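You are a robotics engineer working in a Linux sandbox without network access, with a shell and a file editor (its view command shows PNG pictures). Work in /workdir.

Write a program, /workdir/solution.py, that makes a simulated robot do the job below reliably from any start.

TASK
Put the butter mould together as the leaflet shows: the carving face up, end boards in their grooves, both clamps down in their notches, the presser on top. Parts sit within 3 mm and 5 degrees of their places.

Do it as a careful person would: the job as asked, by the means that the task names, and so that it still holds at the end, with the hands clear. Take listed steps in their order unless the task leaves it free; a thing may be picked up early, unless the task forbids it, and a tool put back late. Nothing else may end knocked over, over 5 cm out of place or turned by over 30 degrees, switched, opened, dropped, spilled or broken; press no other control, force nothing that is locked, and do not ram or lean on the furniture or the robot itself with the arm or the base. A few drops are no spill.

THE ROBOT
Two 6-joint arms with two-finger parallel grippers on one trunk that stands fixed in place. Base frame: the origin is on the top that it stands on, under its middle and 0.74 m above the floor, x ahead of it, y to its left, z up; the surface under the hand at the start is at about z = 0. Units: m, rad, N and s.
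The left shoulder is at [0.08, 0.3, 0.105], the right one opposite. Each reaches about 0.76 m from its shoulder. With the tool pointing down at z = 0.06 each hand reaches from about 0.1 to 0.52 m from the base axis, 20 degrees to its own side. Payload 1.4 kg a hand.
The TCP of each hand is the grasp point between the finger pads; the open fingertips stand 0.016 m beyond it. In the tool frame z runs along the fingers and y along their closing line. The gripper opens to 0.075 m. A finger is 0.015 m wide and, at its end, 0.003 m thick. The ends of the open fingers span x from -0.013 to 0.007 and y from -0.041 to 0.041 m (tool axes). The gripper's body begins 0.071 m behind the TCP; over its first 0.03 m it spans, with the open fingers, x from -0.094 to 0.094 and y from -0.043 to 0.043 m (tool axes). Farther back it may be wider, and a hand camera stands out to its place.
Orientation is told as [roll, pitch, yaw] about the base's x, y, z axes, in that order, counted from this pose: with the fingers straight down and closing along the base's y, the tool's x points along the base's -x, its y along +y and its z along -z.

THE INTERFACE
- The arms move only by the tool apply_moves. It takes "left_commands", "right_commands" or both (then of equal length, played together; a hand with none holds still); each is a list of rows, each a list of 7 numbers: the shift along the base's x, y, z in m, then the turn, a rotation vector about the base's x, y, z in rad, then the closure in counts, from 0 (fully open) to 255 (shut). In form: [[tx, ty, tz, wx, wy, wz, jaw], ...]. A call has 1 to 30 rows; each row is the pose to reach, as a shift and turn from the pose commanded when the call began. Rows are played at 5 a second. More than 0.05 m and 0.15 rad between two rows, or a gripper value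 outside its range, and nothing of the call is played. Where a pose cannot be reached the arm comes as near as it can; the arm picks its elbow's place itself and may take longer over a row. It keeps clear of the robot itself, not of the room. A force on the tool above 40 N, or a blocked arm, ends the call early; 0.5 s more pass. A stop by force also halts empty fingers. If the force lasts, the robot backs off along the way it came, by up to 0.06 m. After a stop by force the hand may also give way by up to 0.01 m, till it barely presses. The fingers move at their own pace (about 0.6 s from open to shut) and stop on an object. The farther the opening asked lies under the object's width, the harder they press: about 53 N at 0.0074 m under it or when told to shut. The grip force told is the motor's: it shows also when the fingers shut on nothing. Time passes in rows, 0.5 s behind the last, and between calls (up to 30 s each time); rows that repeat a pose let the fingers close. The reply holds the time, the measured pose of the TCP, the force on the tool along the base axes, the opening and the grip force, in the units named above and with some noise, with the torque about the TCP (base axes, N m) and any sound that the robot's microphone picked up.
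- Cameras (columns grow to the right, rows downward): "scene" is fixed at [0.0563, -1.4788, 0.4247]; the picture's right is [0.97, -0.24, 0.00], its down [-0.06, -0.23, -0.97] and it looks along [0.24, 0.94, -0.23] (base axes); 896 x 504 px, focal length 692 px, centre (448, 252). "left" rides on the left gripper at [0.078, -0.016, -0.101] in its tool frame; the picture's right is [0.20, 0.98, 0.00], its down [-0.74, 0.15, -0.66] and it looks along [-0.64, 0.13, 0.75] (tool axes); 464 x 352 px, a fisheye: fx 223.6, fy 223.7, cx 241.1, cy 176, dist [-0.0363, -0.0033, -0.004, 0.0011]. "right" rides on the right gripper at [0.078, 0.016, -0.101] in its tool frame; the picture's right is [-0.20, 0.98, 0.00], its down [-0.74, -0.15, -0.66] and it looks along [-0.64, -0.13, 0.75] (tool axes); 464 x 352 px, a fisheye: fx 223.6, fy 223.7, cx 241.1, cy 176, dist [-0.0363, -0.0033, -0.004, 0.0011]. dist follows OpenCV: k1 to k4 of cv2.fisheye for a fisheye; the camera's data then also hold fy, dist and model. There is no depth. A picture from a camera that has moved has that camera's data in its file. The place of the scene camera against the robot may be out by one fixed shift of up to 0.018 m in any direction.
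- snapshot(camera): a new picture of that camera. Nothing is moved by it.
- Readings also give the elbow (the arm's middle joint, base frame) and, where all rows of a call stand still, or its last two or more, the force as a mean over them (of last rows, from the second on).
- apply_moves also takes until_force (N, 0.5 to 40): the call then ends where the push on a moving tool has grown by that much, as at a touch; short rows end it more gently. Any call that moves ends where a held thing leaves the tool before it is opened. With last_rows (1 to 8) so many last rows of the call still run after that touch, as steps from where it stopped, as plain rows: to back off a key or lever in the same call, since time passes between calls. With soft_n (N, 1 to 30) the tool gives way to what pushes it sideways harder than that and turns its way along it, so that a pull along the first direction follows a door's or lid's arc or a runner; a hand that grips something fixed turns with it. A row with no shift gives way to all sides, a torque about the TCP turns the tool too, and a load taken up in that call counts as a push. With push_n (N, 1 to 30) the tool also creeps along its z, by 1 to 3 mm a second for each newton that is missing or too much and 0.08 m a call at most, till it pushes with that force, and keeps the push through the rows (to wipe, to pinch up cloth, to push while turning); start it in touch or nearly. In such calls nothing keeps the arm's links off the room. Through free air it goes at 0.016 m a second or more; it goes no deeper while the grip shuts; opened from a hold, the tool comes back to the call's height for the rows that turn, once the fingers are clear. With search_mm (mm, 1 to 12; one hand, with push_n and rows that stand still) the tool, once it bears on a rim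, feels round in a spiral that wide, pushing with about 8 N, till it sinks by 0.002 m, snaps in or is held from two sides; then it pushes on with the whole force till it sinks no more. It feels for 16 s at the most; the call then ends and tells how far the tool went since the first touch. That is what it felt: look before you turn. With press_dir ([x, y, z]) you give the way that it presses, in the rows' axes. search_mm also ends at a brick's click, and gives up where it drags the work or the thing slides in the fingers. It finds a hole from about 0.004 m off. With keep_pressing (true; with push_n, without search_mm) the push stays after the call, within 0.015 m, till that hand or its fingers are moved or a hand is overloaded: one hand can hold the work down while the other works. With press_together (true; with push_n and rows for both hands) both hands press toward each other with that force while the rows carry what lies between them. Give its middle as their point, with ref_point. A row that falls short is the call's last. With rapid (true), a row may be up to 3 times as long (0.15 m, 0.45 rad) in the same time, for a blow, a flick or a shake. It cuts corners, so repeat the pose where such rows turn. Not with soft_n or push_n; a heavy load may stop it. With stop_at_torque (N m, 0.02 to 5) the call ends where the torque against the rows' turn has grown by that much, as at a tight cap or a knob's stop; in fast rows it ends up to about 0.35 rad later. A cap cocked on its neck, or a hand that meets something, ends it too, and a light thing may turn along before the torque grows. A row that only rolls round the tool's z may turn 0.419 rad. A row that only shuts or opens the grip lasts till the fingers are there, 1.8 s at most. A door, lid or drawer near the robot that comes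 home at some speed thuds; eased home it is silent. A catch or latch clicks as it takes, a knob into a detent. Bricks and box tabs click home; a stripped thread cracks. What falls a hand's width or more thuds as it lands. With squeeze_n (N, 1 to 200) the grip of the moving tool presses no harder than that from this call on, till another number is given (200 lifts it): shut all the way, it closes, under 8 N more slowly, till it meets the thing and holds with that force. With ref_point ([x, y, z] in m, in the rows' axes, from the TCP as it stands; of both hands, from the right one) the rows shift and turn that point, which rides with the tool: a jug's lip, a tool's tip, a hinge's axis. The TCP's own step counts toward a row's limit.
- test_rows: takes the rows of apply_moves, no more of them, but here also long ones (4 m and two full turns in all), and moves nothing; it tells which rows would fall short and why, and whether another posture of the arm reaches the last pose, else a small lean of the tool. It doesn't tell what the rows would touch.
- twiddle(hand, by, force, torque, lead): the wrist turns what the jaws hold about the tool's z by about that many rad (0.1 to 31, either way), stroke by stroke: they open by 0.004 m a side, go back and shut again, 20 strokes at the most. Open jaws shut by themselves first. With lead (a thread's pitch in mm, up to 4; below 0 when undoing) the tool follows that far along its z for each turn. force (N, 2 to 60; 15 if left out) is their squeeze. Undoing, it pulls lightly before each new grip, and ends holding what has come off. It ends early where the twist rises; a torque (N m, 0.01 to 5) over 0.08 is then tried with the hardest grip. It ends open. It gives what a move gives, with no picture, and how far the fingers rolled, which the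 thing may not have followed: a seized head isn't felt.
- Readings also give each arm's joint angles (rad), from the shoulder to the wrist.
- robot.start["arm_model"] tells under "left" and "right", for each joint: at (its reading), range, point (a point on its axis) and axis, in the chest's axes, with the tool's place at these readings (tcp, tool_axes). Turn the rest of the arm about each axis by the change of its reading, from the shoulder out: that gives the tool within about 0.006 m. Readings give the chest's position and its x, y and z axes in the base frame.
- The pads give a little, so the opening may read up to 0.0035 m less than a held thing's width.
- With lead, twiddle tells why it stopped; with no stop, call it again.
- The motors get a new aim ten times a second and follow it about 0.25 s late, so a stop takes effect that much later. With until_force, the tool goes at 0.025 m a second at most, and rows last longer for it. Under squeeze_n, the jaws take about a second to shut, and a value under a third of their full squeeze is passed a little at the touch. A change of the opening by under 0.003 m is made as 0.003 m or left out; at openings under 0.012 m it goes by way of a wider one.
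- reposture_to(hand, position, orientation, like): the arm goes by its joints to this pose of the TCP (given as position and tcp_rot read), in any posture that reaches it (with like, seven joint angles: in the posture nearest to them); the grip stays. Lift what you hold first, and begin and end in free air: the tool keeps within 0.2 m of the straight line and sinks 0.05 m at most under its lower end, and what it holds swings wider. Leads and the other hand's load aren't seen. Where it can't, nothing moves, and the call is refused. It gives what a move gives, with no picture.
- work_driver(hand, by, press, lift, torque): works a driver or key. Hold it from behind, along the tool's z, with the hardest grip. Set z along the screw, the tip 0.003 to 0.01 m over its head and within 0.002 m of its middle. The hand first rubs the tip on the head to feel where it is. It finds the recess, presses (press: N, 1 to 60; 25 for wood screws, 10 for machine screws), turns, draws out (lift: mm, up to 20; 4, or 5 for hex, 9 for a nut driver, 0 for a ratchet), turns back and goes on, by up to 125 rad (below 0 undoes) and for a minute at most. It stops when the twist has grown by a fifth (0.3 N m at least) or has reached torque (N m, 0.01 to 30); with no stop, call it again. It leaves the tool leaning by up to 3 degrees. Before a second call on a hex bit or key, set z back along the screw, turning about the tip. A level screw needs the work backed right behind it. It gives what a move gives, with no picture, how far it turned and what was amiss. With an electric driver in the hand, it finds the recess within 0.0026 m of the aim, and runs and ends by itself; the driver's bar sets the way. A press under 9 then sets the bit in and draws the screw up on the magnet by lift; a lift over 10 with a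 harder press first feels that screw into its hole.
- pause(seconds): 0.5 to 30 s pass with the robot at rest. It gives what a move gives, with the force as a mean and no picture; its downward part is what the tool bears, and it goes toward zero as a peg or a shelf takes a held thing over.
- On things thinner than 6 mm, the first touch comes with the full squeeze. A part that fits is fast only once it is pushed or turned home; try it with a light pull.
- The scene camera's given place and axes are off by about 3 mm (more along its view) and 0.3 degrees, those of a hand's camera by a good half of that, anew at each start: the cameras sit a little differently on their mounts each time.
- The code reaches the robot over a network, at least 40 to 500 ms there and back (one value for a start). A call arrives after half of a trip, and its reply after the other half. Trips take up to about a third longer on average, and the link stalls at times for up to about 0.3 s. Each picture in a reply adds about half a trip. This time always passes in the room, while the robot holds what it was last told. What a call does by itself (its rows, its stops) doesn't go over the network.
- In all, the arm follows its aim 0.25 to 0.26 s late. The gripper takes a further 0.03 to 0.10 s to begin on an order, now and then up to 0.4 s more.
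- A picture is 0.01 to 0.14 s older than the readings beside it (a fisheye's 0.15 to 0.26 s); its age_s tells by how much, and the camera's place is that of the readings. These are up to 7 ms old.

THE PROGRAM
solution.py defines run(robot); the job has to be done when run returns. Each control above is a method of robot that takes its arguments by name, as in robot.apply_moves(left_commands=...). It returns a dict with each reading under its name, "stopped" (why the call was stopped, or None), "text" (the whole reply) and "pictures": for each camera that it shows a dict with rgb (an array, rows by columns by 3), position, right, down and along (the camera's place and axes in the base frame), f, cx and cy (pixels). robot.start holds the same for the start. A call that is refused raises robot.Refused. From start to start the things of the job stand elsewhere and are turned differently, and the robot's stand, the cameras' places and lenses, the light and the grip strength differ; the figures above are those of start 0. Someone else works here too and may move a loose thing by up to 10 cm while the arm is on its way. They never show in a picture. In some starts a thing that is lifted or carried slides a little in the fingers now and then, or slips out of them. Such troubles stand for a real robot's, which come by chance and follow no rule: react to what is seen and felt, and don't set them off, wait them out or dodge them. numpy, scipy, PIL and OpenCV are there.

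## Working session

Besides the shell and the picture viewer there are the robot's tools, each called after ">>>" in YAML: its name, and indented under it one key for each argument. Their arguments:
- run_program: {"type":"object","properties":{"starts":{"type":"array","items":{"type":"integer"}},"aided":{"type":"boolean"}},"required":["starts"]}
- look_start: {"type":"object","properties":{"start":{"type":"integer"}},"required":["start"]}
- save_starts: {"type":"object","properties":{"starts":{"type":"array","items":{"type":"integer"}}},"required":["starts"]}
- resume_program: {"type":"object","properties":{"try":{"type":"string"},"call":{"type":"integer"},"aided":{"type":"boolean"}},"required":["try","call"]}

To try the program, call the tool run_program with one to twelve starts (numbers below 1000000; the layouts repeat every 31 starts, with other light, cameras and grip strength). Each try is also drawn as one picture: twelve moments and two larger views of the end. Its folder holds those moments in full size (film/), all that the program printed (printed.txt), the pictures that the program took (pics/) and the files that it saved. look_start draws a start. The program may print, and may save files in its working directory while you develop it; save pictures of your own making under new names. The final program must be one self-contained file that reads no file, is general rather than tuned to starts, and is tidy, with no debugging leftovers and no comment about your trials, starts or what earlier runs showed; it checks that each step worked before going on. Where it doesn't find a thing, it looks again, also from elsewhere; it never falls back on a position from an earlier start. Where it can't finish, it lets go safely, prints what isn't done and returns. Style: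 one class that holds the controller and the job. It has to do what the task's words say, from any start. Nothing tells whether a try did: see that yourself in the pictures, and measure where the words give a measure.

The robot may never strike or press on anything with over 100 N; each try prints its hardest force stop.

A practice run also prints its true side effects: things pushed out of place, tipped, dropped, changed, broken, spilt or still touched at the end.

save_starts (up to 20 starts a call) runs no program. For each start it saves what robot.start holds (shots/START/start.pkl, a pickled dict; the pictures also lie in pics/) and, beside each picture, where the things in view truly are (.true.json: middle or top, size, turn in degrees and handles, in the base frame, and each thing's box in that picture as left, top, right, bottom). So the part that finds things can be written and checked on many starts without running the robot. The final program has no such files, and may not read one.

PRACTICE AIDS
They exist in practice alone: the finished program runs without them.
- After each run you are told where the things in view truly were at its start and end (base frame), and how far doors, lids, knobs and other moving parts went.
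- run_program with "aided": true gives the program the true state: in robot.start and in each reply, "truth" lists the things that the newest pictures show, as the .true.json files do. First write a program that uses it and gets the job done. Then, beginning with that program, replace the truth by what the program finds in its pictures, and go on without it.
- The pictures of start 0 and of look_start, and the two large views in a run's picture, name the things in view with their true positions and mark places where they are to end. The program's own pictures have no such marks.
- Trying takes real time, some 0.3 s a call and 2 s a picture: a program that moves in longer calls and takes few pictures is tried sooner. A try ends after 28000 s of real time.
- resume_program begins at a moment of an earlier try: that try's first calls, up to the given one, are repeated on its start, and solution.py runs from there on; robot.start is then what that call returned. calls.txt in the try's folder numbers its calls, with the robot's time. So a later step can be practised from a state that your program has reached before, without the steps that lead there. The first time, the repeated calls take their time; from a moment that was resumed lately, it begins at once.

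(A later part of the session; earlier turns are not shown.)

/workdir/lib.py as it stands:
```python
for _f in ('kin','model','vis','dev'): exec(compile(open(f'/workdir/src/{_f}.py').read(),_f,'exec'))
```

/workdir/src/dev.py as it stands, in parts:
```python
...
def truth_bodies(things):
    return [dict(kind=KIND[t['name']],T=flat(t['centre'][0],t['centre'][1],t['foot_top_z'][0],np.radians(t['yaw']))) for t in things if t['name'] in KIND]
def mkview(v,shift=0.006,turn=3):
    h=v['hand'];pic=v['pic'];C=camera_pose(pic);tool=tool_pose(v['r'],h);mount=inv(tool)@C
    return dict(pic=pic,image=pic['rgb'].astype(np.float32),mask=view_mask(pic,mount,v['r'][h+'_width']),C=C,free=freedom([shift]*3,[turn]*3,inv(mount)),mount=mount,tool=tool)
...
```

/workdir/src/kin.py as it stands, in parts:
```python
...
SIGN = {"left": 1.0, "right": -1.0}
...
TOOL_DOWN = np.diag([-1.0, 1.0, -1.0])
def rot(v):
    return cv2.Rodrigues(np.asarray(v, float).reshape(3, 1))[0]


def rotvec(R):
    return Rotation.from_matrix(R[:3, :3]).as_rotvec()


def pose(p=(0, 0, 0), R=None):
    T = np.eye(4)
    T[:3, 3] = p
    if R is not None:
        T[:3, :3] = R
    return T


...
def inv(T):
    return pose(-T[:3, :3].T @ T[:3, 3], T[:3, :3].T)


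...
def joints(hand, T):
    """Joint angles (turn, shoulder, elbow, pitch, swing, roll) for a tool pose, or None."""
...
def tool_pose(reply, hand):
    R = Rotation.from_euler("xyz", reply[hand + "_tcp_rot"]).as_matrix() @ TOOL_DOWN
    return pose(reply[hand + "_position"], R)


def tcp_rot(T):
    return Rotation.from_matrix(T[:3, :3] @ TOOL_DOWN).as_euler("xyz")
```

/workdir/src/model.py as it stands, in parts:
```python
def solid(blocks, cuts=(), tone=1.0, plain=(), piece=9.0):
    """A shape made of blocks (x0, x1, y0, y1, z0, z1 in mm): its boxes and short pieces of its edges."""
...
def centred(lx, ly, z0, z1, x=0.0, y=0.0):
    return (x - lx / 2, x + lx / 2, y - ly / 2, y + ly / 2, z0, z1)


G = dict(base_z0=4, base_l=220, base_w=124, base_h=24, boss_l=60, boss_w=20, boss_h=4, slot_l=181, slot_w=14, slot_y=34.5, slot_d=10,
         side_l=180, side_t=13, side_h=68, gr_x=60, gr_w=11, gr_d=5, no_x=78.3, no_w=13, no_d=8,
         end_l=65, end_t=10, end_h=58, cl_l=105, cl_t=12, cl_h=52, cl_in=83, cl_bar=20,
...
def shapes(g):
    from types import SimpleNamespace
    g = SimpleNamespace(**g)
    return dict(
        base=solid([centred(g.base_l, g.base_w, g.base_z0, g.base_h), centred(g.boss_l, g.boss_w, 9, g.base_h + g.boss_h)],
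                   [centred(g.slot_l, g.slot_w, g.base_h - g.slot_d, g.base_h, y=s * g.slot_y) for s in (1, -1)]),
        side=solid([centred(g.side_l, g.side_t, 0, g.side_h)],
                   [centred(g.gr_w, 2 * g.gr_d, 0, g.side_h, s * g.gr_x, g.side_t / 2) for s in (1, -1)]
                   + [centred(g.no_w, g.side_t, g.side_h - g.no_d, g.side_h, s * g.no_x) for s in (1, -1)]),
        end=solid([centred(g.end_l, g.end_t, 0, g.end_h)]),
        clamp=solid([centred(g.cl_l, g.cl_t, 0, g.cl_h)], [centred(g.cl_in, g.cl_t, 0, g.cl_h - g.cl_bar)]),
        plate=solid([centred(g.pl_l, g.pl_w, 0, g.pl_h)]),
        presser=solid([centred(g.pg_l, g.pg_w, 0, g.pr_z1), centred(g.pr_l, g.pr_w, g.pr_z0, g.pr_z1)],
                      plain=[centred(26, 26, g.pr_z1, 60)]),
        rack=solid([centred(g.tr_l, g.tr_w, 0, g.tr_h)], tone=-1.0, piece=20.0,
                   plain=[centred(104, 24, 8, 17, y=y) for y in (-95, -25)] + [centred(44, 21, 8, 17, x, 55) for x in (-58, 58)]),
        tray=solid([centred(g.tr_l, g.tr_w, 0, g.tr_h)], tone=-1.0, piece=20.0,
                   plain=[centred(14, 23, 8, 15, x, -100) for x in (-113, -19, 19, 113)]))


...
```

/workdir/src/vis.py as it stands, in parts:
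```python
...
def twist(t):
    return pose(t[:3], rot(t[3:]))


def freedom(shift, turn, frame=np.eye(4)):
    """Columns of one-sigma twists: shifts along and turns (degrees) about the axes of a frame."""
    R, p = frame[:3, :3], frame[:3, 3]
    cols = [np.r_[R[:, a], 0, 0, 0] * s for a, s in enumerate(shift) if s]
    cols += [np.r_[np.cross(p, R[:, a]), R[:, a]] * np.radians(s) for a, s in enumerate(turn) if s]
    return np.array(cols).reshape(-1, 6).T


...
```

View /workdir/v/a.png

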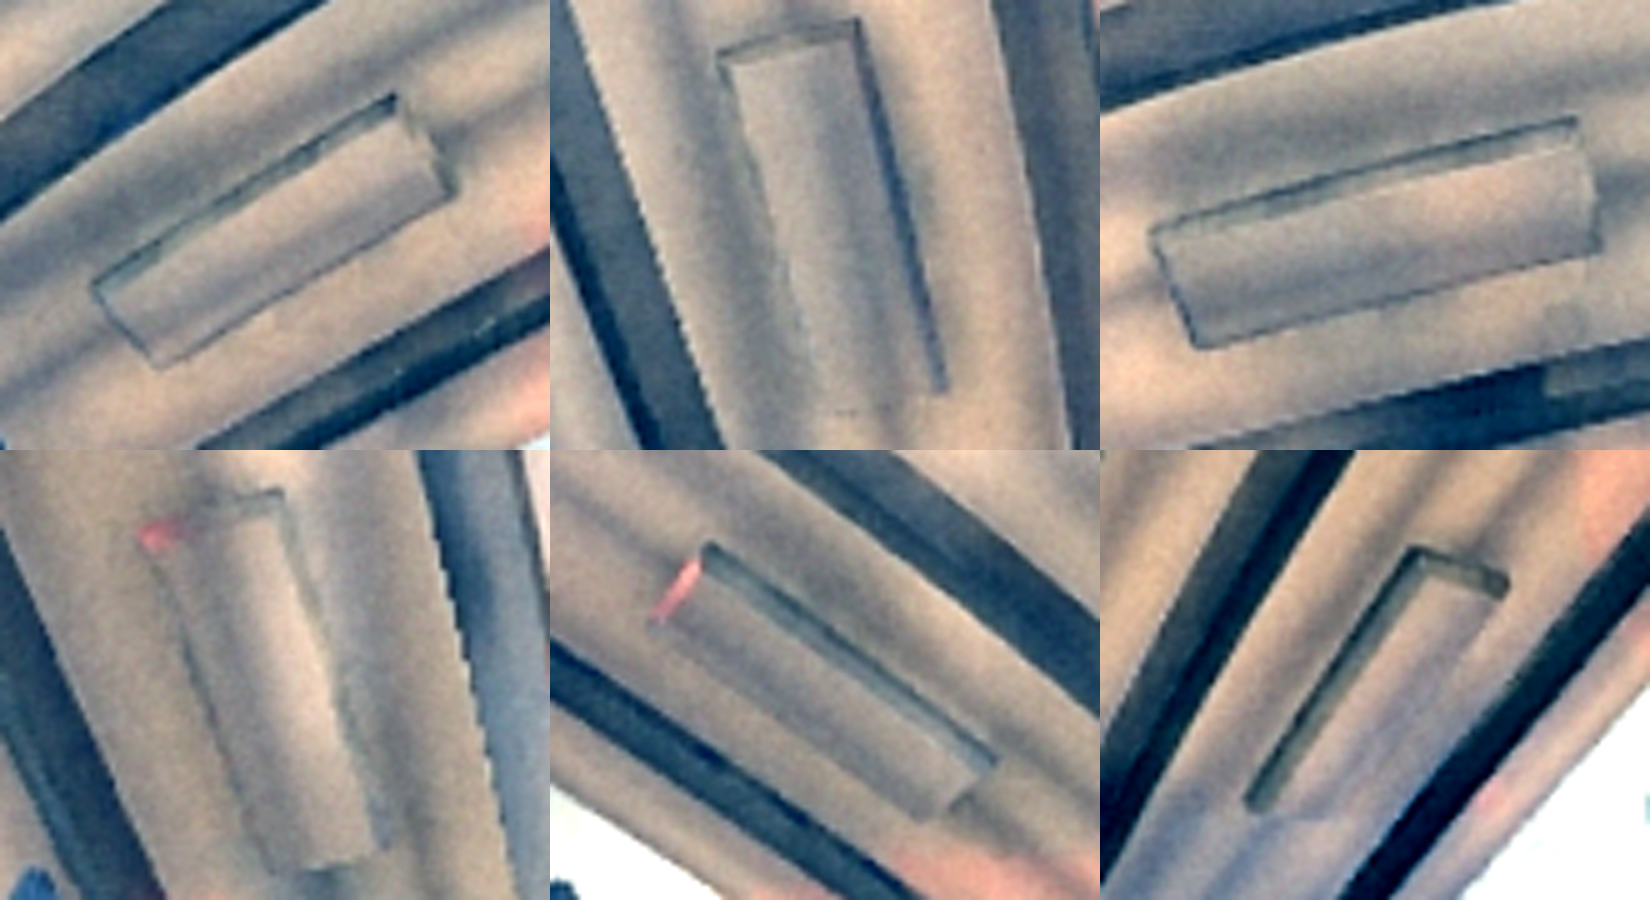

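```bash
cd /workdir; python3 - <<'E'
s=open('src/model.py').read()
s=s.replace("base_z0=4,","base_z0=0,").replace("base_h=24","base_h=20").replace("gr_x=60,","gr_x=60.2,").replace("no_x=78.3","no_x=78.25")
s=s.replace("""solid([centred(g.base_l, g.base_w, g.base_z0, g.base_h), centred(g.boss_l, g.boss_w, 9, g.base_h + g.boss_h)],""","""solid([centred(g.base_l, g.base_w, g.base_z0, g.base_h)],""")
s=s.replace("y=s * g.slot_y) for s in (1, -1)]),","y=s * g.slot_y) for s in (1, -1)], plain=[centred(60, 20, 20, 26)]),")
open('src/model.py','w').write(s)
E
python3 - <<'E'
from lib import *
V=pickle.load(open('v/views0.pkl','rb'))
B=truth_bodies(json.load(open('shots/0/pics/000_scene.true.json'))['things'])
for b in B: b['free']=freedom([.0004,.0004,0],[0,0,.3])
D=[]
for i,v in enumerate(V[:25]):
    view=mkview(v);r=fit(view,B); h=v['hand']
    T=r['C']@inv(view['mount']); q=joints(h,view['tool']); qc=joints(h,v['cmd'])
    print(i,h[0],'q',np.degrees(q).round(0),'true-read',np.degrees(joints(h,T)-q).round(2),'read-cmd',np.degrees(q-qc).round(2), (view['mount'][:3,3]*1000).round(1))
E
```

```text
0 r q [29. 24. 85. 72. 90. -0.] true-read [-1.17  0.2   0.2   0.66  1.5   1.78] read-cmd [ 0.11  0.67 -0.33  0.06  0.23  0.43] [  78.1   15.9 -101. ]
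1 r q [20. 18. 97. 66. 90. 61.] true-read [-0.81  0.95 -0.85  1.41  1.24  1.95] read-cmd [ 0.14  0.74 -0.42  0.32  0.1  -0.24] [  77.6   15.6 -101.2]
2 r q [ 32.  26.  87.  66.  90. -17.] true-read [-1.64  0.36  0.06  0.84  1.61  1.56] read-cmd [-0.19 -0.63  0.47 -0.33  0.15  0.4 ] [  78.1   16.  -101.4]
3 r q [ 39.  11. 106.  64.  90. -99.] true-read [-2.04  0.54  0.03  0.96  1.65  1.24] read-cmd [-0.23  0.7  -0.57  0.4   0.03  0.17] [  77.5   16.4 -101. ]
4 r q [ 39.  -5. 120.  46.  87. -62.] true-read [-1.82  0.28  0.39  0.9   2.17  0.83] read-cmd [ 0.21  0.66 -0.78  0.48  0.1  -0.19] [  78.4   16.3 -101. ]
5 r q [ 24. -13. 127.  37.  93.  24.] true-read [-1.38  0.3   0.38  0.67  1.93  1.22] read-cmd [ 0.06  0.52 -0.4   0.24 -0.05 -0.54] [  77.9   15.8 -101.5]
6 r q [-20.   3. 102.  65.  90.   0.] true-read [-0.77  0.57 -0.63  1.16  2.37  2.11] read-cmd [ 0.14 -0.46  0.59 -0.33  0.04  0.25] [  77.7   16.1 -101.1]
7 r q [-15.   3. 108.  70.  90. -15.] true-read [-1.2   0.69 -0.81  1.08  2.27  1.88] read-cmd [-0.35  0.53 -0.33 -0.04  0.19  0.05] [  78.2   16.  -101.3]
8 r q [-13. -28. 132.  51.  88. -14.] true-read [-1.41  0.49  0.11  0.51  2.6   1.54] read-cmd [-0.33  0.62 -0.51  0.28  0.29 -0.27] [  77.9   15.9 -101.1]
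9 r q [-29.  -5. 115.  70.  90.  61.] true-read [-0.34  0.67 -0.68  0.88  2.37  2.55] read-cmd [ 0.07 -0.49  0.57 -0.17 -0.15 -0.43] [  77.3   16.  -101. ]
10 r q [ -6.  -5. 115.  70.  90. -66.] true-read [-1.53  1.02 -1.09  1.39  2.15  1.77] read-cmd [-0.41 -0.03  0.17 -0.03  0.17  0.11] [  77.7   16.1 -101.2]
11 r q [-19.  31.  69.  69.  90.   1.] true-read [-0.9   0.52 -1.06  1.51  2.65  1.98] read-cmd [ 0.1  -0.78  0.57 -0.39  0.03 -0.21] [  77.7   15.8 -101.4]
12 r q [-24.  27.  77.  66.  91.  55.] true-read [-0.55  1.16 -1.83  1.97  2.34  2.32] read-cmd [ 0.22  0.7  -0.42  0.27 -0.21 -0.32] [  77.6   15.8 -101.1]
13 r q [-19.  -4. 117.  34.  90.   2.] true-read [-1.2   0.5  -0.17  0.91  2.63  2.18] read-cmd [-0.19  0.76 -0.61  0.62  0.15  0.38] [  77.6   15.8 -101.3]
14 l q [-16.   3. 105.  72.  90. -19.] true-read [ 0.57  4.62 -4.3   5.2   0.03  2.63] read-cmd [ 0.11  0.5  -0.44  0.43 -0.35  0.13] [  78.1  -17.  -100.6]
15 l q [-14. -28. 130.  54.  88. -18.] true-read [ 0.38  4.68 -1.61  2.56 -0.13  2.82] read-cmd [-0.18  0.67 -0.5   0.53  0.41 -0.2 ] [  78.4  -16.8 -101. ]
16 l q [ -1. -10. 118.  61.  89.  -3.] true-read [-0.59  4.48 -3.33  4.35 -0.3   1.77] read-cmd [-0.18 -0.76  0.52 -0.6  -0.28 -0.01] [  78.2  -17.2 -101. ]
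17 l q [-26.  -2. 112.  60.  89. -29.] true-read [ 1.46  4.25 -3.43  4.96  0.04  3.56] read-cmd [ 0.08 -0.7   0.72 -0.36  0.32 -0.07] [  77.9  -17.  -100.7]
18 l q [-12.  18.  89.  72.  90. -15.] true-read [ 0.3   4.62 -5.78  6.36 -0.32  2.58] read-cmd [-0.13 -0.64  0.34 -0.39 -0.35  0.06] [  78.3  -17.  -100.6]
19 l q [-25.  13.  97.  71.  90.  62.] true-read [ 1.84  4.33 -4.57  5.86 -0.16  3.84] read-cmd [ 0.22  0.58 -0.37  0.29 -0.27 -0.26] [  76.7  -16.4 -100.9]
20 l q [ -4.   6. 104.  70.  90. -83.] true-read [-0.55  5.01 -5.3   5.54  0.    1.68] read-cmd [-0.2   0.47 -0.13 -0.06 -0.02  0.39] [  78.3  -15.8 -100.7]
21 l q [-27.   5. 106.  70.  90.  98.] true-read [ 2.48  4.51 -4.24  5.43 -0.25  4.5 ] read-cmd [ 0.19  0.7  -0.37  0.39 -0.19 -0.42] [  76.8  -15.9 -100.4]
22 l q [ -7.  13.  95.  71.  90. -46.] true-read [-0.27  4.77 -5.63  6.07 -0.17  2.03] read-cmd [-0.12 -0.44  0.47 -0.27 -0.08  0.29] [  78.5  -16.6 -100.8]
23 l q [-2. 20. 83. 66. 90. -5.] true-read [-0.22  4.6  -5.85  6.7  -0.46  2.23] read-cmd [-0.2  -0.71  0.55 -0.2   0.15 -0.2 ] [  78.2  -16.9 -100.9]
24 l q [-12.  13.  97.  61.  91.  75.] true-read [ 1.23  4.57 -5.19  6.34 -0.73  3.33] read-cmd [ 0.07  0.57 -0.35  0.41 -0.22 -0.36] [  77.2  -16.5 -100.7]
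```

```bash
cd /workdir; cat >> src/kin.py <<'E'


def forward(hand, q):
    """The tool pose for joint angles, with the six joints' frames."""
    T, frames = pose((0.06, 0.3 * SIGN[hand], 0.105)), []
    links = ((0, 0, 0), (0.02, 0, 0), (0, 0, 0.264), (-0.06, 0, 0.245), (0, 0, 0.074), (0, 0, 0))
    axes = np.array([(0, 0, 1), (0, 1, 0), (0, 1, 0), (0, 1, 0), (-1, 0, 0), (0, 0, 1)], float)
    for link, axis, angle in zip(links, axes, q - np.array([0, 0, 0, 0, np.pi / 2, 0])):
        T = T @ pose(link, rot(axis * angle))
        frames.append((T[:3, 3], T[:3, :3] @ axis))
    return T @ pose((0.044, 0, 0.1663)), frames
E
cat > errm.py <<'E'
from lib import *
V=pickle.load(open('v/views0.pkl','rb'))
B=truth_bodies(json.load(open('shots/0/pics/000_scene.true.json'))['things'])
for b in B: b['free']=freedom([.0004,.0004,0],[0,0,.3])
data={'left':[],'right':[]}
for i,v in enumerate(V[:25]):
    view=mkview(v);r=fit(view,B); h=v['hand']
    T=r['C']@inv(view['mount']); q=joints(h,view['tool']); qc=joints(h,v['cmd'])
    assert np.abs(forward(h,q)[0]-view['tool']).max()<1e-6
    data[h].append((q,qc,T))
from scipy.optimize import least_squares
def model(h,q,qc,p):
    T,F=forward(h,q)
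    com=[(F[1][0]+F[2][0])/2,(F[2][0]+F[3][0])/2,F[4][0]+T[:3,2]*0.05];m=[1.2,1.0,1.1]
    tau=np.array([sum(np.cross(c-F[j][0],[0,0,-9.8*mm])@F[j][1] for c,mm,k in zip(com,m,(1,2,5)) if k>=j) for j in range(6)])
    T,_=forward(h,q+p['off']+p['sag']*tau+p['back']*np.sign(q-qc))
    S=pose((0.06,0.3*SIGN[h],0))
    return S@twist(p['base'])@inv(S)@T@twist(p['tool'])
sig=dict(off=[.06]*6,sag=[.01]*6,back=[.005]*6,base=[.01]*3+[.03]*3,tool=[.005]*3+[.03]*3)
for use in (['off'],['off','sag'],['off','tool'],['off','base'],['off','tool','base'],['off','tool','sag'],['off','tool','sag','base'],['off','tool','sag','base','back'],['tool','base']):
  for h in data:
    def un(x):
        p={k:np.zeros(6) for k in sig}
        for i,k in enumerate(use): p[k]=x[6*i:6*i+6]*sig[k]
        return p
    def res(x):
        p=un(x);o=[]
        for q,qc,T in data[h]:
            M=model(h,q,qc,p); o+=list((M[:3,3]-T[:3,3])/.0005)+list(rotvec(M@inv(T))/.003)
        return np.r_[o,x]
    r=least_squares(res,np.zeros(6*len(use))); e=r.fun[:-len(r.x)].reshape(-1,6)
    print(use,h,'mm',(e[:,:3].std(0)*.5).round(2),'deg',np.degrees(e[:,3:].std(0)*.003).round(2))
    if len(use)>=3 or use[0]=='tool': print('     ',{k:(np.r_[v[:3]*1000,np.degrees(v[3:])] if k in('tool','base') else np.degrees(v)).round(1).tolist() for k,v in un(r.x).items() if k in use})
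E
python3 errm.py
```

```text
['off'] left mm [1.25 5.07 4.64] deg [0.27 0.2  0.16]
['off'] right mm [1.38 2.91 1.72] deg [0.45 0.18 0.2 ]
['off', 'sag'] left mm [1.1  5.21 1.41] deg [0.22 0.64 0.16]
['off', 'sag'] right mm [1.24 3.   1.42] deg [0.44 0.23 0.2 ]
['off', 'tool'] left mm [0.75 3.77 4.84] deg [0.38 0.18 0.17]
['off', 'tool'] right mm [1.09 2.27 1.83] deg [0.47 0.2  0.21]
['off', 'base'] left mm [1.17 1.87 0.74] deg [0.23 0.17 0.14]
['off', 'base'] right mm [1.06 1.06 0.77] deg [0.2  0.17 0.18]
['off', 'tool', 'base'] left mm [0.31 0.41 0.26] deg [0.13 0.18 0.12]
      {'off': [0.3, 0.5, 2.1, 3.7, -1.0, 2.0], 'base': [25.9, 0.2, -1.4, 0.6, -0.8, 0.1], 'tool': [2.3, -1.1, -6.6, 0.0, -0.3, 0.6]}
['off', 'tool', 'base'] right mm [0.43 0.62 0.43] deg [0.15 0.16 0.18]
      {'off': [-0.6, 0.9, 0.3, 1.2, 2.4, 1.8], 'base': [7.8, -4.0, -3.6, -0.4, -1.1, -0.2], 'tool': [1.6, 0.4, -3.4, 0.0, -0.2, 0.4]}
['off', 'tool', 'sag'] left mm [0.83 3.74 1.45] deg [0.25 0.65 0.16]
      {'off': [0.8, 8.1, -8.7, 3.0, -0.0, 2.2], 'sag': [0.0, -0.6, 1.5, -3.3, 0.5, 0.0], 'tool': [3.9, -2.1, -12.0, 0.3, -0.2, 0.7]}
['off', 'tool', 'sag'] right mm [0.98 2.31 1.39] deg [0.47 0.28 0.2 ]
      {'off': [-1.2, 2.0, 1.1, -0.2, 2.0, 1.5], 'sag': [0.0, -0.1, -0.2, -0.4, 0.2, 0.0], 'tool': [2.7, 1.6, -6.2, -0.1, 0.0, 0.2]}
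['off', 'tool', 'sag', 'base'] left mm [0.28 0.37 0.22] deg [0.11 0.12 0.12]
      {'off': [0.3, 0.4, 1.8, 3.9, -1.0, 2.0], 'sag': [0.0, 0.0, 0.0, 0.9, 0.0, 0.0], 'base': [26.6, 0.3, 2.3, 0.6, -0.9, 0.1], 'tool': [2.2, -1.1, -1.8, -0.0, -0.3, 0.6]}
['off', 'tool', 'sag', 'base'] right mm [0.42 0.63 0.41] deg [0.14 0.15 0.18]
      {'off': [-0.6, 0.8, 0.5, 1.3, 2.4, 1.8], 'sag': [0.0, 0.0, -0.1, 0.4, 0.1, -0.0], 'base': [7.9, -4.1, -3.1, -0.4, -1.1, -0.2], 'tool': [1.6, 0.4, -1.9, 0.0, -0.3, 0.4]}
['off', 'tool', 'sag', 'base', 'back'] left mm [0.24 0.21 0.16] deg [0.12 0.11 0.05]
      {'off': [0.2, 0.7, 0.5, 4.2, -0.9, 1.9], 'sag': [0.0, 0.0, 0.2, 0.6, 0.0, -0.0], 'back': [0.1, 0.0, -0.0, -0.0, 0.0, 0.0], 'base': [24.9, 0.8, 0.6, 0.6, -0.8, 0.1], 'tool': [1.9, -1.1, -2.3, 0.0, -0.3, 0.6]}
['off', 'tool', 'sag', 'base', 'back'] right mm [0.28 0.2  0.35] deg [0.13 0.15 0.07]
      {'off': [-0.6, 0.6, 0.5, 1.5, 2.4, 1.8], 'sag': [0.0, 0.0, -0.1, 0.5, 0.1, -0.0], 'back': [0.1, 0.0, -0.0, -0.0, -0.0, 0.0], 'base': [8.1, -4.0, -4.0, -0.4, -1.1, -0.2], 'tool': [0.9, 0.4, -2.2, -0.0, -0.3, 0.4]}
['tool', 'base'] left mm [1.79 2.95 4.97] deg [0.88 0.36 0.14]
      {'base': [-3.8, 9.6, 12.1, 1.3, 4.4, -0.7], 'tool': [5.6, -0.5, -10.0, 0.4, 0.7, 1.4]}
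['tool', 'base'] right mm [1.16 2.55 2.66] deg [0.91 0.71 0.34]
      {'base': [0.5, -2.0, -3.8, 0.2, 0.6, 0.1], 'tool': [3.1, 3.6, -6.3, -1.3, 0.4, 3.0]}
```

```bash
cd /workdir; cat > src/exp3.py <<'E'
import pickle
np.set_printoptions(precision=2,suppress=True,linewidth=200)
def run(robot):
    h='right'; log=[]
    T0=pose((0.3,-0.15,0.12),rot((0.15,-0.2,0))@rot((0,0,0.3))@TOOL_DOWN)
    r=robot.reposture_to(hand=h,position=list(T0[:3,3]),orientation=list(tcp_rot(T0)))
    st=dict(cmd=T0)
    def go(qs,tag):
        c=st['cmd'];rows=[]
        for q in qs:
            T=forward(h,q)[0]; rows.append(list(T[:3,3]-c[:3,3])+list(rotvec(T@inv(c)))+[0])
        r=robot.apply_moves(right_commands=rows); st['cmd']=T
        q=joints(h,tool_pose(r,h)); log.append((tag,qs[-1],q,r['right_joint angles'],r['right_force'],r['t'])); return q
    q0=joints(h,T0)
    # slow ramps
    for d in list(range(0,24))+list(range(24,-1,-1)):
        q=go([q0+np.radians(0.1)*d*np.array([.5,1,-1,1,.7,.7])],'ramp'); print('ramp',d,np.degrees(q-q0))
    rng=np.random.default_rng(0)
    band=np.radians([.2,.65,.5,.38,.22,.33])
    for k in range(6):
        qt=q0+np.radians(rng.normal(size=6)*1.0)
        q=go([qt]*2,'x')
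        for n,top in ((6,2.2),(12,2.2),(20,2.0)):
            amp=np.linspace(top,0.6,n)*(-1)**np.arange(n)
            q=go([qt+a*band for a in amp]+[qt],'dither'); print('dither',n,np.degrees(q-qt),(forward(h,q)[0]-forward(h,qt)[0])[:3,3]*1000)
        amp=np.repeat(np.linspace(2,0.6,12)*(-1)**np.arange(12),2)
        q=go([qt+a*band for a in amp]+[qt],'dither2'); print('dither slow',np.degrees(q-qt),(forward(h,q)[0]-forward(h,qt)[0])[:3,3]*1000)
    for k in range(4):
        qt=q0+np.radians(rng.normal(size=6)*1.0)
        q=go([qt]*2,'x')
        for i in range(5):
            e=qt-q
            q=go([np.where(np.abs(e)>np.radians(.06),qt+np.sign(e)*band,q)],'band'); print('band',i,np.degrees(q-qt),(forward(h,q)[0]-forward(h,qt)[0])[:3,3]*1000)
    pickle.dump(log,open('log.pkl','wb'))
E
cat src/kin.py src/exp3.py > solution.py
```

```text
(no output)
```

>>> run_program:
  starts: [12]

```text
start 12: the program ran to its end; ended at 182 s after 104 calls; force stops 0; side effects: none; picture: runs/006_start12/film.png
truly, at the start (base frame, m): butter mould base middle [0.3, -0.163, 0.014], turned -97.0 degrees; grooved mould side middle [0.309, 0.251, 0.042], turned 88.0 degrees; mould end board middle [0.462, 0.303, 0.037], turned -92.0 degrees; mould clamp middle [0.28, -0.369, 0.034], turned -90.0 degrees; grooved mould side middle [0.379, 0.248, 0.042], turned 88.0 degrees; mould end board middle [0.457, 0.187, 0.037], turned -92.0 degrees; mould clamp middle [0.28, -0.501, 0.034], turned -90.0 degrees; carved print plate middle [0.355, -0.435, 0.016], turned -90.0 degrees; butter presser middle [0.458, -0.435, 0.038], turned -90.0 degrees; mould side board middle [0.404, 0.247, 0.009], turned -92.0 degrees; mould presser board middle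 [0.38, -0.435, 0.008], turned -90.0 degrees; butter mould leaflet middle [0.627, -0.51, 0.133], turned -90.0 degrees; small blue t-shirt middle [0.325, -0.695, 0.035], its own corners (two of the hem, then the upper outer ends) [[0.258, -0.695, 0.002], [0.313, -0.692, 0.002], [0.359, -0.79, 0.001], [0.271, -0.618, 0.001]], the middle of its top edge [0.43, -0.707, 0.004], 21% lying open
truly, at the end (base frame, m): butter mould base middle [0.3, -0.163, 0.014], turned -97.0 degrees; grooved mould side middle [0.309, 0.251, 0.042], turned 88.0 degrees; mould end board middle [0.462, 0.303, 0.037], turned -92.0 degrees; mould clamp middle [0.28, -0.369, 0.034], turned -90.0 degrees; grooved mould side middle [0.379, 0.248, 0.042], turned 88.0 degrees; mould end board middle [0.457, 0.187, 0.037], turned -92.0 degrees; mould clamp middle [0.28, -0.501, 0.034], turned -90.0 degrees; carved print plate middle [0.355, -0.435, 0.016], turned -90.0 degrees; butter presser middle [0.458, -0.435, 0.038], turned -90.0 degrees; mould side board middle [0.404, 0.247, 0.009], turned -92.0 degrees; mould presser board middle [0.38, -0.435, 0.008], turned -90.0 degrees
0.09  0.11  0.03 -0.09  0.02] [-0.14 -0.89 -1.  ]
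dither slow [ 0.07 -0.03  0.12  0.14 -0.11  0.12] [-1.04 -0.49 -0.5 ]
dither 6 [ 0.05 -0.1   0.26 -0.19 -0.07 -0.09] [-0.27 -0.17 -0.71]
dither 12 [ 0.02  0.09 -0.04  0.13 -0.08  0.12] [-0.27 -0.17 -0.31]
dither 20 [ 0.11  0.14 -0.09  0.05 -0.13 -0.18] [ 0.13  0.13 -0.31]
dither slow [ 0.07  0.02  0.31  0.08 -0.28 -0.04] [-1.27 -1.17 -1.71]
dither 6 [ 0.02 -0.27  0.39 -0.09 -0.11  0.27] [-1.15 -0.65 -0.53]
dither 12 [-0.   -0.11  0.1  -0.16  0.01  0.07] [0.15 0.15 0.07]
dither 20 [-0.08 -0.02 -0.08  0.05  0.07 -0.11] [ 0.25 -0.15  0.47]
dither slow [ 0.07  0.03  0.01  0.07 -0.14 -0.07] [-0.25 -0.25 -0.23]
dither 6 [-0.01 -0.2   0.1  -0.1  -0.17  0.2 ] [ 0.17 -0.35  0.47]
dither 12 [-0.01  0.15 -0.08  0.1   0.08  0.05] [-0.13  0.15 -0.33]
dither 20 [-0.02 -0.17  0.16  0.09 -0.07  0.1 ] [-0.83 -0.75 -0.03]
dither slow [-0.25  0.2  -0.03  0.15  0.07 -0.22] [ 0.27 -1.25 -0.83]
dither 6 [ 0.01 -0.16  0.13  0.1  -0.02 -0.14] [-0.86 -0.57  0.08]
dither 12 [ 0.22  0.05 -0.01  0.13 -0.05  0.06] [-0.96  0.63 -0.22]
dither 20 [-0.02 -0.11  0.31 -0.    0.05  0.17] [-1.26 -0.47 -0.92]
dither slow [ 0.13 -0.23  0.23 -0.17 -0.16  0.18] [-0.46  0.13 -0.02]
band 0 [-0.13  0.23  0.34  0.08  0.1   0.13] [-1.44 -1.03 -2.52]
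band 1 [-0.12 -0.01  0.08 -0.15 -0.   -0.23] [ 0.56 -0.53 -0.32]
band 2 [ 0.17 -0.12  0.08 -0.03 -0.06  0.05] [-0.54  0.47  0.18]
band 3 [ 0.02  0.29 -0.05  0.02  0.03  0.03] [ 0.06  0.27 -1.02]
band 4 [ 0.   -0.1  -0.05 -0.01  0.02  0.11] [0.16 0.27 0.68]
band 0 [-0.01  0.3  -0.22  0.1  -0.15  0.03] [ 0.78 -0.08 -0.45]
band 1 [-0.06  0.28 -0.19  0.08 -0.08 -0.01] [ 0.78 -0.18 -0.45]
band 2 [ 0.02  0.04 -0.17  0.12 -0.09  0.05] [0.28 0.02 0.55]
band 3 [-0.13  0.04  0.03  0.07  0.02  0.03] [-0.02 -0.68 -0.35]
band 4 [ 0.05  0.08 -0.02  0.11 -0.08 -0.02] [-0.32 -0.18 -0.35]
band 0 [-0.09  0.19  0.06 -0.01  0.14 -0.24] [-0.08 -0.29 -1.14]
band 1 [-0.27 -0.14  0.06  0.12  0.18 -0.09] [-0.18 -1.19  0.36]
band 2 [-0.1   0.33 -0.16 -0.2  -0.03 -0.04] [ 1.72  0.31 -0.74]
band 3 [-0.07 -0.14  0.24  0.12 -0.03 -0.28] [-1.08 -1.39 -0.54]
band 4 [ 0.06  0.23  0.01 -0.14 -0.11 -0.05] [ 0.52  0.21 -1.14]
band 0 [-0.13 -0.09  0.03  0.25  0.24  0.06] [-1.1  -0.46  0.25]
band 1 [ 0.09  0.08 -0.08 -0.15  0.18  0.04] [0.4  1.34 0.05]
band 2 [ 0.01 -0.14  0.32  0.01 -0.03 -0.03] [-1.3  -0.76 -0.85]
band 3 [ 0.18  0.03  0.29 -0.03  0.01  0.14] [-1.5   0.34 -1.45]
band 4 [-0.12  0.05 -0.17  0.11  0.11 -0.06] [ 0.4  -0.16  0.55]
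```

```bash
cd /workdir; cat runs/*_start12/printed.txt
```

```text
ramp 0 [-0.13  0.68 -0.39  0.22 -0.04 -0.28]
ramp 1 [-0.13  0.68 -0.37  0.19 -0.04 -0.28]
ramp 2 [-0.04  0.69 -0.37  0.19 -0.06 -0.19]
ramp 3 [-0.07  0.58 -0.22  0.11  0.03 -0.11]
ramp 4 [-0.07  0.58 -0.22  0.11  0.03 -0.11]
ramp 5 [ 0.01  0.64 -0.31  0.24  0.16 -0.08]
ramp 6 [ 0.04  0.66 -0.36  0.32  0.17 -0.05]
ramp 7 [ 0.25  0.62 -0.36  0.34  0.17  0.15]
ramp 8 [ 0.24  0.69 -0.5   0.49  0.31  0.15]
ramp 9 [ 0.39  0.71 -0.45  0.42  0.27  0.3 ]
ramp 10 [ 0.45  0.94 -1.05  1.12  0.32  0.43]
ramp 11 [ 0.51  0.96 -1.07  1.12  0.31  0.49]
ramp 12 [ 0.67  1.   -1.13  1.14  0.27  0.64]
ramp 13 [ 0.67  1.   -1.13  1.14  0.27  0.64]
ramp 14 [ 0.77  0.97 -1.09  1.1   0.39  0.64]
ramp 15 [ 0.73  1.39 -1.32  1.37  0.89  0.74]
ramp 16 [ 0.7   1.4  -1.35  1.4   0.89  0.71]
ramp 17 [ 0.7   1.4  -1.35  1.4   0.89  0.71]
ramp 18 [ 0.76  1.41 -1.36  1.39  0.88  0.77]
ramp 19 [ 0.8   1.64 -1.46  1.54  0.82  1.11]
ramp 20 [ 0.8   1.64 -1.46  1.54  0.82  1.11]
ramp 21 [ 0.94  1.61 -1.49  1.56  0.87  1.35]
ramp 22 [ 1.04  2.18 -1.83  1.84  0.93  1.42]
ramp 23 [ 1.04  2.18 -1.83  1.84  0.93  1.42]
ramp 24 [ 1.05  2.21 -1.88  1.86  0.93  1.43]
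ramp 23 [ 1.04  2.18 -1.85  1.86  0.93  1.42]
ramp 22 [ 1.05  2.21 -1.9   1.89  0.93  1.43]
ramp 21 [ 0.98  2.21 -1.91  1.89  0.94  1.36]
ramp 20 [ 0.99  2.11 -1.82  1.8   0.91  1.37]
ramp 19 [ 1.    2.14 -1.85  1.8   0.91  1.37]
ramp 18 [ 0.89  2.08 -1.86  1.66  0.98  1.37]
ramp 17 [ 0.92  2.08 -1.85  1.66  0.97  1.4 ]
ramp 16 [ 0.84  2.08 -1.85  1.66  0.99  1.33]
ramp 15 [ 0.82  2.09 -1.86  1.66  1.    1.3 ]
ramp 14 [ 0.71  2.08 -1.82  1.65  1.02  1.2 ]
ramp 13 [ 0.72  2.02 -1.77  1.58  0.91  1.03]
ramp 12 [ 0.74  2.11 -1.85  1.67  0.94  1.05]
ramp 11 [ 0.73  1.88 -1.85  1.68  0.65  1.02]
ramp 10 [ 0.75  1.8  -1.79  1.7   0.65  1.05]
ramp 9 [ 0.64  1.74 -1.68  1.51  0.76  0.94]
ramp 8 [ 0.75  1.66 -1.63  1.48  0.48  1.04]
ramp 7 [ 0.66  1.64 -1.46  1.44  0.53  0.96]
ramp 6 [ 0.67  0.93 -0.73  0.89  0.52  0.94]
ramp 5 [ 0.53  0.87 -0.52  0.65  0.53  0.8 ]
ramp 4 [ 0.41  0.93 -0.64  0.79  0.46  0.68]
ramp 3 [ 0.41  0.93 -0.64  0.79  0.46  0.68]
ramp 2 [ 0.28  0.49 -0.27  0.34  0.49  0.53]
ramp 1 [ 0.23  0.5  -0.29  0.34  0.5   0.47]
ramp 0 [ 0.15  0.51 -0.23  0.28  0.52  0.4 ]
dither 6 [ 0.    0.07  0.12 -0.04 -0.02 -0.22] [-0.21 -0.36 -0.87]
dither 12 [ 0.04  0.19 -0.07  0.03 -0.14  0.04] [ 0.29 -0.06 -0.57]
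dither 20 [ 0.02  0.09  0.01 -0.03 -0.03  0.02] [ 0.09  0.04 -0.47]
dither slow [ 0.09  0.27  0.04 -0.16  0.07  0.15] [ 0.09  0.94 -1.37]
dither 6 [-0.03 -0.07 -0.04  0.23 -0.16  0.19] [-0.44 -0.79  0.4 ]
dither 12 [-0.02  0.01 -0.04  0.26 -0.06 -0.08] [-0.64 -0.79 -0.  ]
dither 20 [-0.09  0.09  0.11  0.03 -0.09  0.02] [-0.14 -0.89 -1.  ]
dither slow [ 0.07 -0.03  0.12  0.14 -0.11  0.12] [-1.04 -0.49 -0.5 ]
dither 6 [ 0.05 -0.1   0.26 -0.19 -0.07 -0.09] [-0.27 -0.17 -0.71]
dither 12 [ 0.02  0.09 -0.04  0.13 -0.08  0.12] [-0.27 -0.17 -0.31]
dither 20 [ 0.11  0.14 -0.09  0.05 -0.13 -0.18] [ 0.13  0.13 -0.31]
dither slow [ 0.07  0.02  0.31  0.08 -0.28 -0.04] [-1.27 -1.17 -1.71]
dither 6 [ 0.02 -0.27  0.39 -0.09 -0.11  0.27] [-1.15 -0.65 -0.53]
dither 12 [-0.   -0.11  0.1  -0.16  0.01  0.07] [0.15 0.15 0.07]
dither 20 [-0.08 -0.02 -0.08  0.05  0.07 -0.11] [ 0.25 -0.15  0.47]
dither slow [ 0.07  0.03  0.01  0.07 -0.14 -0.07] [-0.25 -0.25 -0.23]
dither 6 [-0.01 -0.2   0.1  -0.1  -0.17  0.2 ] [ 0.17 -0.35  0.47]
dither 12 [-0.01  0.15 -0.08  0.1   0.08  0.05] [-0.13  0.15 -0.33]
dither 20 [-0.02 -0.17  0.16  0.09 -0.07  0.1 ] [-0.83 -0.75 -0.03]
dither slow [-0.25  0.2  -0.03  0.15  0.07 -0.22] [ 0.27 -1.25 -0.83]
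dither 6 [ 0.01 -0.16  0.13  0.1  -0.02 -0.14] [-0.86 -0.57  0.08]
dither 12 [ 0.22  0.05 -0.01  0.13 -0.05  0.06] [-0.96  0.63 -0.22]
dither 20 [-0.02 -0.11  0.31 -0.    0.05  0.17] [-1.26 -0.47 -0.92]
dither slow [ 0.13 -0.23  0.23 -0.17 -0.16  0.18] [-0.46  0.13 -0.02]
band 0 [-0.13  0.23  0.34  0.08  0.1   0.13] [-1.44 -1.03 -2.52]
band 1 [-0.12 -0.01  0.08 -0.15 -0.   -0.23] [ 0.56 -0.53 -0.32]
band 2 [ 0.17 -0.12  0.08 -0.03 -0.06  0.05] [-0.54  0.47  0.18]
band 3 [ 0.02  0.29 -0.05  0.02  0.03  0.03] [ 0.06  0.27 -1.02]
band 4 [ 0.   -0.1  -0.05 -0.01  0.02  0.11] [0.16 0.27 0.68]
band 0 [-0.01  0.3  -0.22  0.1  -0.15  0.03] [ 0.78 -0.08 -0.45]
band 1 [-0.06  0.28 -0.19  0.08 -0.08 -0.01] [ 0.78 -0.18 -0.45]
band 2 [ 0.02  0.04 -0.17  0.12 -0.09  0.05] [0.28 0.02 0.55]
band 3 [-0.13  0.04  0.03  0.07  0.02  0.03] [-0.02 -0.68 -0.35]
band 4 [ 0.05  0.08 -0.02  0.11 -0.08 -0.02] [-0.32 -0.18 -0.35]
band 0 [-0.09  0.19  0.06 -0.01  0.14 -0.24] [-0.08 -0.29 -1.14]
band 1 [-0.27 -0.14  0.06  0.12  0.18 -0.09] [-0.18 -1.19  0.36]
band 2 [-0.1   0.33 -0.16 -0.2  -0.03 -0.04] [ 1.72  0.31 -0.74]
band 3 [-0.07 -0.14  0.24  0.12 -0.03 -0.28] [-1.08 -1.39 -0.54]
band 4 [ 0.06  0.23  0.01 -0.14 -0.11 -0.05] [ 0.52  0.21 -1.14]
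band 0 [-0.13 -0.09  0.03  0.25  0.24  0.06] [-1.1  -0.46  0.25]
band 1 [ 0.09  0.08 -0.08 -0.15  0.18  0.04] [0.4  1.34 0.05]
band 2 [ 0.01 -0.14  0.32  0.01 -0.03 -0.03] [-1.3  -0.76 -0.85]
band 3 [ 0.18  0.03  0.29 -0.03  0.01  0.14] [-1.5   0.34 -1.45]
band 4 [-0.12  0.05 -0.17  0.11  0.11 -0.06] [ 0.4  -0.16  0.55]
```

```bash
cd /workdir; python3 - <<'E'
from lib import *
np.set_printoptions(precision=2)
L=pickle.load(open('runs/006_start12/log.pkl','rb'))
q0=L[0][1]
def jq(j): 
    j=np.array(j)[[0,1,3,4,5,6]]; j[4]=np.pi-j[4]; return j
for t,qc,q,j,f,tt in L[:49:1]: print(np.degrees(qc-q0)[1].round(1),np.degrees(jq(j)-q0),f)
for t,qc,q,j,f,tt in L[49:]:
    if t!='x': print(t,np.degrees(jq(j)-qc),(forward('right',jq(j))[0]-forward('right',qc)[0])[:3,3]*1000) if t!='band' else None
D=np.array([np.degrees(jq(j)-q) for t,qc,q,j,f,tt in L]); print(D.mean(0),D.std(0))
E
```

```text
0.0 [-0.18  0.64 -0.29  0.18 -0.06 -0.37] [2.7, 0.9, 0.8]
0.1 [-0.18  0.64 -0.29  0.18 -0.06 -0.37] [2.7, 1.0, 0.7]
0.2 [-0.13  0.64 -0.29  0.18 -0.06 -0.25] [2.8, 0.0, 0.1]
0.3 [-0.01  0.64 -0.29  0.18 -0.06 -0.14] [2.6, 0.4, 1.2]
0.4 [-0.01  0.64 -0.29  0.18 -0.06 -0.14] [2.9, 2.1, 0.6]
0.5 [-0.01  0.64 -0.29  0.29  0.17 -0.08] [0.5, 0.0, -0.7]
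0.6 [-0.01  0.64 -0.41  0.35  0.17 -0.08] [-2.3, -1.4, -1.1]
0.7 [ 0.22  0.64 -0.41  0.35  0.17  0.15] [-1.1, -1.2, -1.4]
0.8 [ 0.22  0.64 -0.41  0.46  0.34  0.15] [-2.3, -2.5, -2.3]
0.9 [ 0.39  0.64 -0.41  0.46  0.28  0.32] [-0.3, -1.4, -0.8]
1.0 [ 0.39  0.93 -1.04  1.09  0.34  0.32] [0.0, -0.2, -0.3]
1.1 [ 0.5   0.93 -1.04  1.09  0.34  0.43] [-1.7, -1.6, -0.1]
1.2 [ 0.62  0.93 -1.04  1.09  0.34  0.55] [-3.1, -2.2, -1.2]
1.3 [ 0.62  0.93 -1.1   1.09  0.34  0.55] [-2.0, -2.5, -0.9]
1.4 [ 0.79  0.93 -1.1   1.09  0.28  0.72] [-1.2, -1.7, -0.6]
1.5 [ 0.79  1.33 -1.33  1.38  0.86  0.72] [-0.9, -0.9, -1.4]
1.6 [ 0.67  1.33 -1.33  1.38  0.86  0.66] [-1.2, -0.5, -2.4]
1.7 [ 0.67  1.33 -1.33  1.38  0.86  0.66] [-1.7, -0.9, -1.3]
1.8 [ 0.79  1.33 -1.33  1.38  0.86  0.72] [-1.5, -1.3, -0.9]
1.9 [ 0.79  1.62 -1.5   1.55  0.86  1.12] [-2.0, -1.3, -2.2]
2.0 [ 0.79  1.62 -1.5   1.55  0.86  1.12] [-2.0, -1.8, -2.6]
2.1 [ 0.9   1.62 -1.5   1.55  0.86  1.35] [-1.9, -1.7, -0.5]
2.2 [ 1.02  2.13 -1.84  1.78  0.97  1.46] [-3.2, -3.2, -2.3]
2.3 [ 1.02  2.13 -1.84  1.9   0.97  1.46] [-1.9, -1.0, -1.4]
2.4 [ 1.02  2.13 -1.84  1.9   0.97  1.46] [-2.5, -2.1, -1.4]
2.3 [ 1.02  2.13 -1.84  1.9   0.97  1.46] [-1.9, -1.8, -1.5]
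2.2 [ 1.02  2.13 -1.84  1.9   0.97  1.46] [-2.6, -2.5, -0.4]
2.1 [ 1.02  2.13 -1.84  1.9   0.97  1.46] [-1.7, -1.6, -2.8]
2.0 [ 1.02  2.13 -1.9   1.9   0.97  1.46] [-2.4, -1.1, -2.2]
1.9 [ 1.02  2.13 -1.9   1.9   0.97  1.46] [-2.8, -0.9, -2.3]
1.8 [ 0.9   2.02 -1.84  1.67  0.97  1.35] [-0.4, 0.1, -1.5]
1.7 [ 0.9   2.02 -1.84  1.67  0.97  1.46] [1.3, 1.2, 0.1]
1.6 [ 0.9   2.02 -1.84  1.67  0.97  1.35] [1.3, 0.8, -0.9]
1.5 [ 0.79  2.02 -1.84  1.67  0.97  1.35] [0.7, 0.7, 0.6]
1.4 [ 0.79  2.02 -1.84  1.67  0.97  1.35] [0.6, 0.0, 1.2]
1.3 [ 0.67  2.02 -1.84  1.55  0.86  1.06] [3.4, 2.3, 2.4]
1.2 [ 0.79  2.02 -1.84  1.67  0.97  1.06] [1.4, 0.7, 1.1]
1.1 [ 0.67  1.85 -1.84  1.55  0.68  0.95] [4.1, 2.4, 1.8]
1.0 [ 0.67  1.73 -1.73  1.55  0.68  0.95] [2.2, 1.2, 0.9]
0.9 [ 0.67  1.85 -1.61  1.5   0.74  0.95] [2.5, 2.2, 1.4]
0.8 [ 0.67  1.62 -1.61  1.5   0.57  0.95] [3.0, 1.2, 1.2]
0.7 [ 0.67  1.56 -1.44  1.38  0.57  0.95] [2.3, 2.6, 0.8]
0.6 [ 0.67  0.93 -0.7   0.86  0.57  0.95] [3.8, 3.7, 1.9]
0.5 [ 0.5   0.93 -0.64  0.69  0.57  0.72] [1.8, 1.6, 1.7]
0.4 [ 0.39  0.93 -0.64  0.75  0.57  0.66] [1.2, 1.2, 0.9]
0.3 [ 0.39  0.93 -0.64  0.75  0.57  0.66] [0.8, 0.7, 0.3]
0.2 [ 0.27  0.47 -0.24  0.29  0.45  0.55] [0.3, -0.1, 0.6]
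0.1 [ 0.22  0.47 -0.24  0.29  0.57  0.55] [1.2, 1.3, 1.5]
0.0 [ 0.1   0.47 -0.24  0.29  0.57  0.32] [1.2, 1.2, 0.3]
dither [-0.02  0.09  0.15 -0.04  0.02 -0.21] [-0.33 -0.45 -1.1 ]
dither [ 0.09  0.26 -0.13  0.07 -0.1   0.07] [ 0.18  0.34 -0.59]
dither [-0.02  0.2  -0.08 -0.04  0.02 -0.04] [ 0.53  0.18 -0.55]
dither2 [ 0.09  0.26  0.04 -0.21  0.07  0.19] [ 0.31  1.08 -1.27]
dither [ 0.   -0.08  0.01  0.24 -0.13  0.11] [-0.76 -0.77  0.21]
dither [ 0.   -0.02  0.01  0.24 -0.01 -0.12] [-0.87 -0.64 -0.05]
dither [-0.11 -0.02  0.29 -0.05 -0.13  0.11] [-0.47 -1.27 -1.32]
dither2 [ 0.12 -0.02  0.07  0.13 -0.13  0.11] [-0.86 -0.15 -0.29]
dither [ 0.02 -0.06  0.21 -0.18 -0.09 -0.05] [-0.04 -0.24 -0.68]
dither [ 0.02  0.06  0.03  0.11 -0.09  0.18] [-0.48 -0.27 -0.5 ]
dither [ 0.13  0.17 -0.08  0.11 -0.09 -0.22] [-0.21  0.18 -0.51]
dither2 [ 0.02 -0.06  0.32  0.11 -0.32 -0.05] [-1.24 -1.59 -1.41]
dither [-0.02 -0.17  0.41 -0.1  -0.08  0.2 ] [-1.09 -0.85 -1.07]
dither [-0.02 -0.11  0.12 -0.1  -0.08  0.08] [ 0.05 -0.31 -0.03]
dither [-0.02  0.   -0.11  0.13  0.03 -0.09] [-0.02 -0.12  0.48]
dither2 [ 0.09  0.    0.12  0.01 -0.08 -0.03] [-0.62 -0.15 -0.57]
dither [ 0.   -0.14  0.1  -0.1  -0.18  0.1 ] [ 0.19 -0.39  0.16]
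dither [ 0.    0.03  0.05  0.07 -0.    0.1 ] [-0.44 -0.18 -0.4 ]
dither [ 0.   -0.14  0.1   0.07 -0.06  0.04] [-0.6  -0.51  0.11]
dither2 [-0.23  0.15  0.05  0.07 -0.   -0.19] [ 0.29 -1.35 -0.96]
dither [ 0.02 -0.12  0.15  0.15 -0.05 -0.09] [-1.15 -0.72 -0.21]
dither [ 0.19 -0.07  0.04  0.04 -0.05  0.08] [-0.74  0.6   0.11]
dither [-0.09 -0.12  0.32  0.04  0.07  0.08] [-1.28 -0.9  -0.94]
dither2 [ 0.08 -0.12  0.27 -0.19 -0.16  0.19] [-0.34 -0.1  -0.66]
[-0.01 -0.02  0.02 -0.01  0.   -0.01] [0.04 0.05 0.05 0.05 0.05 0.06]
```

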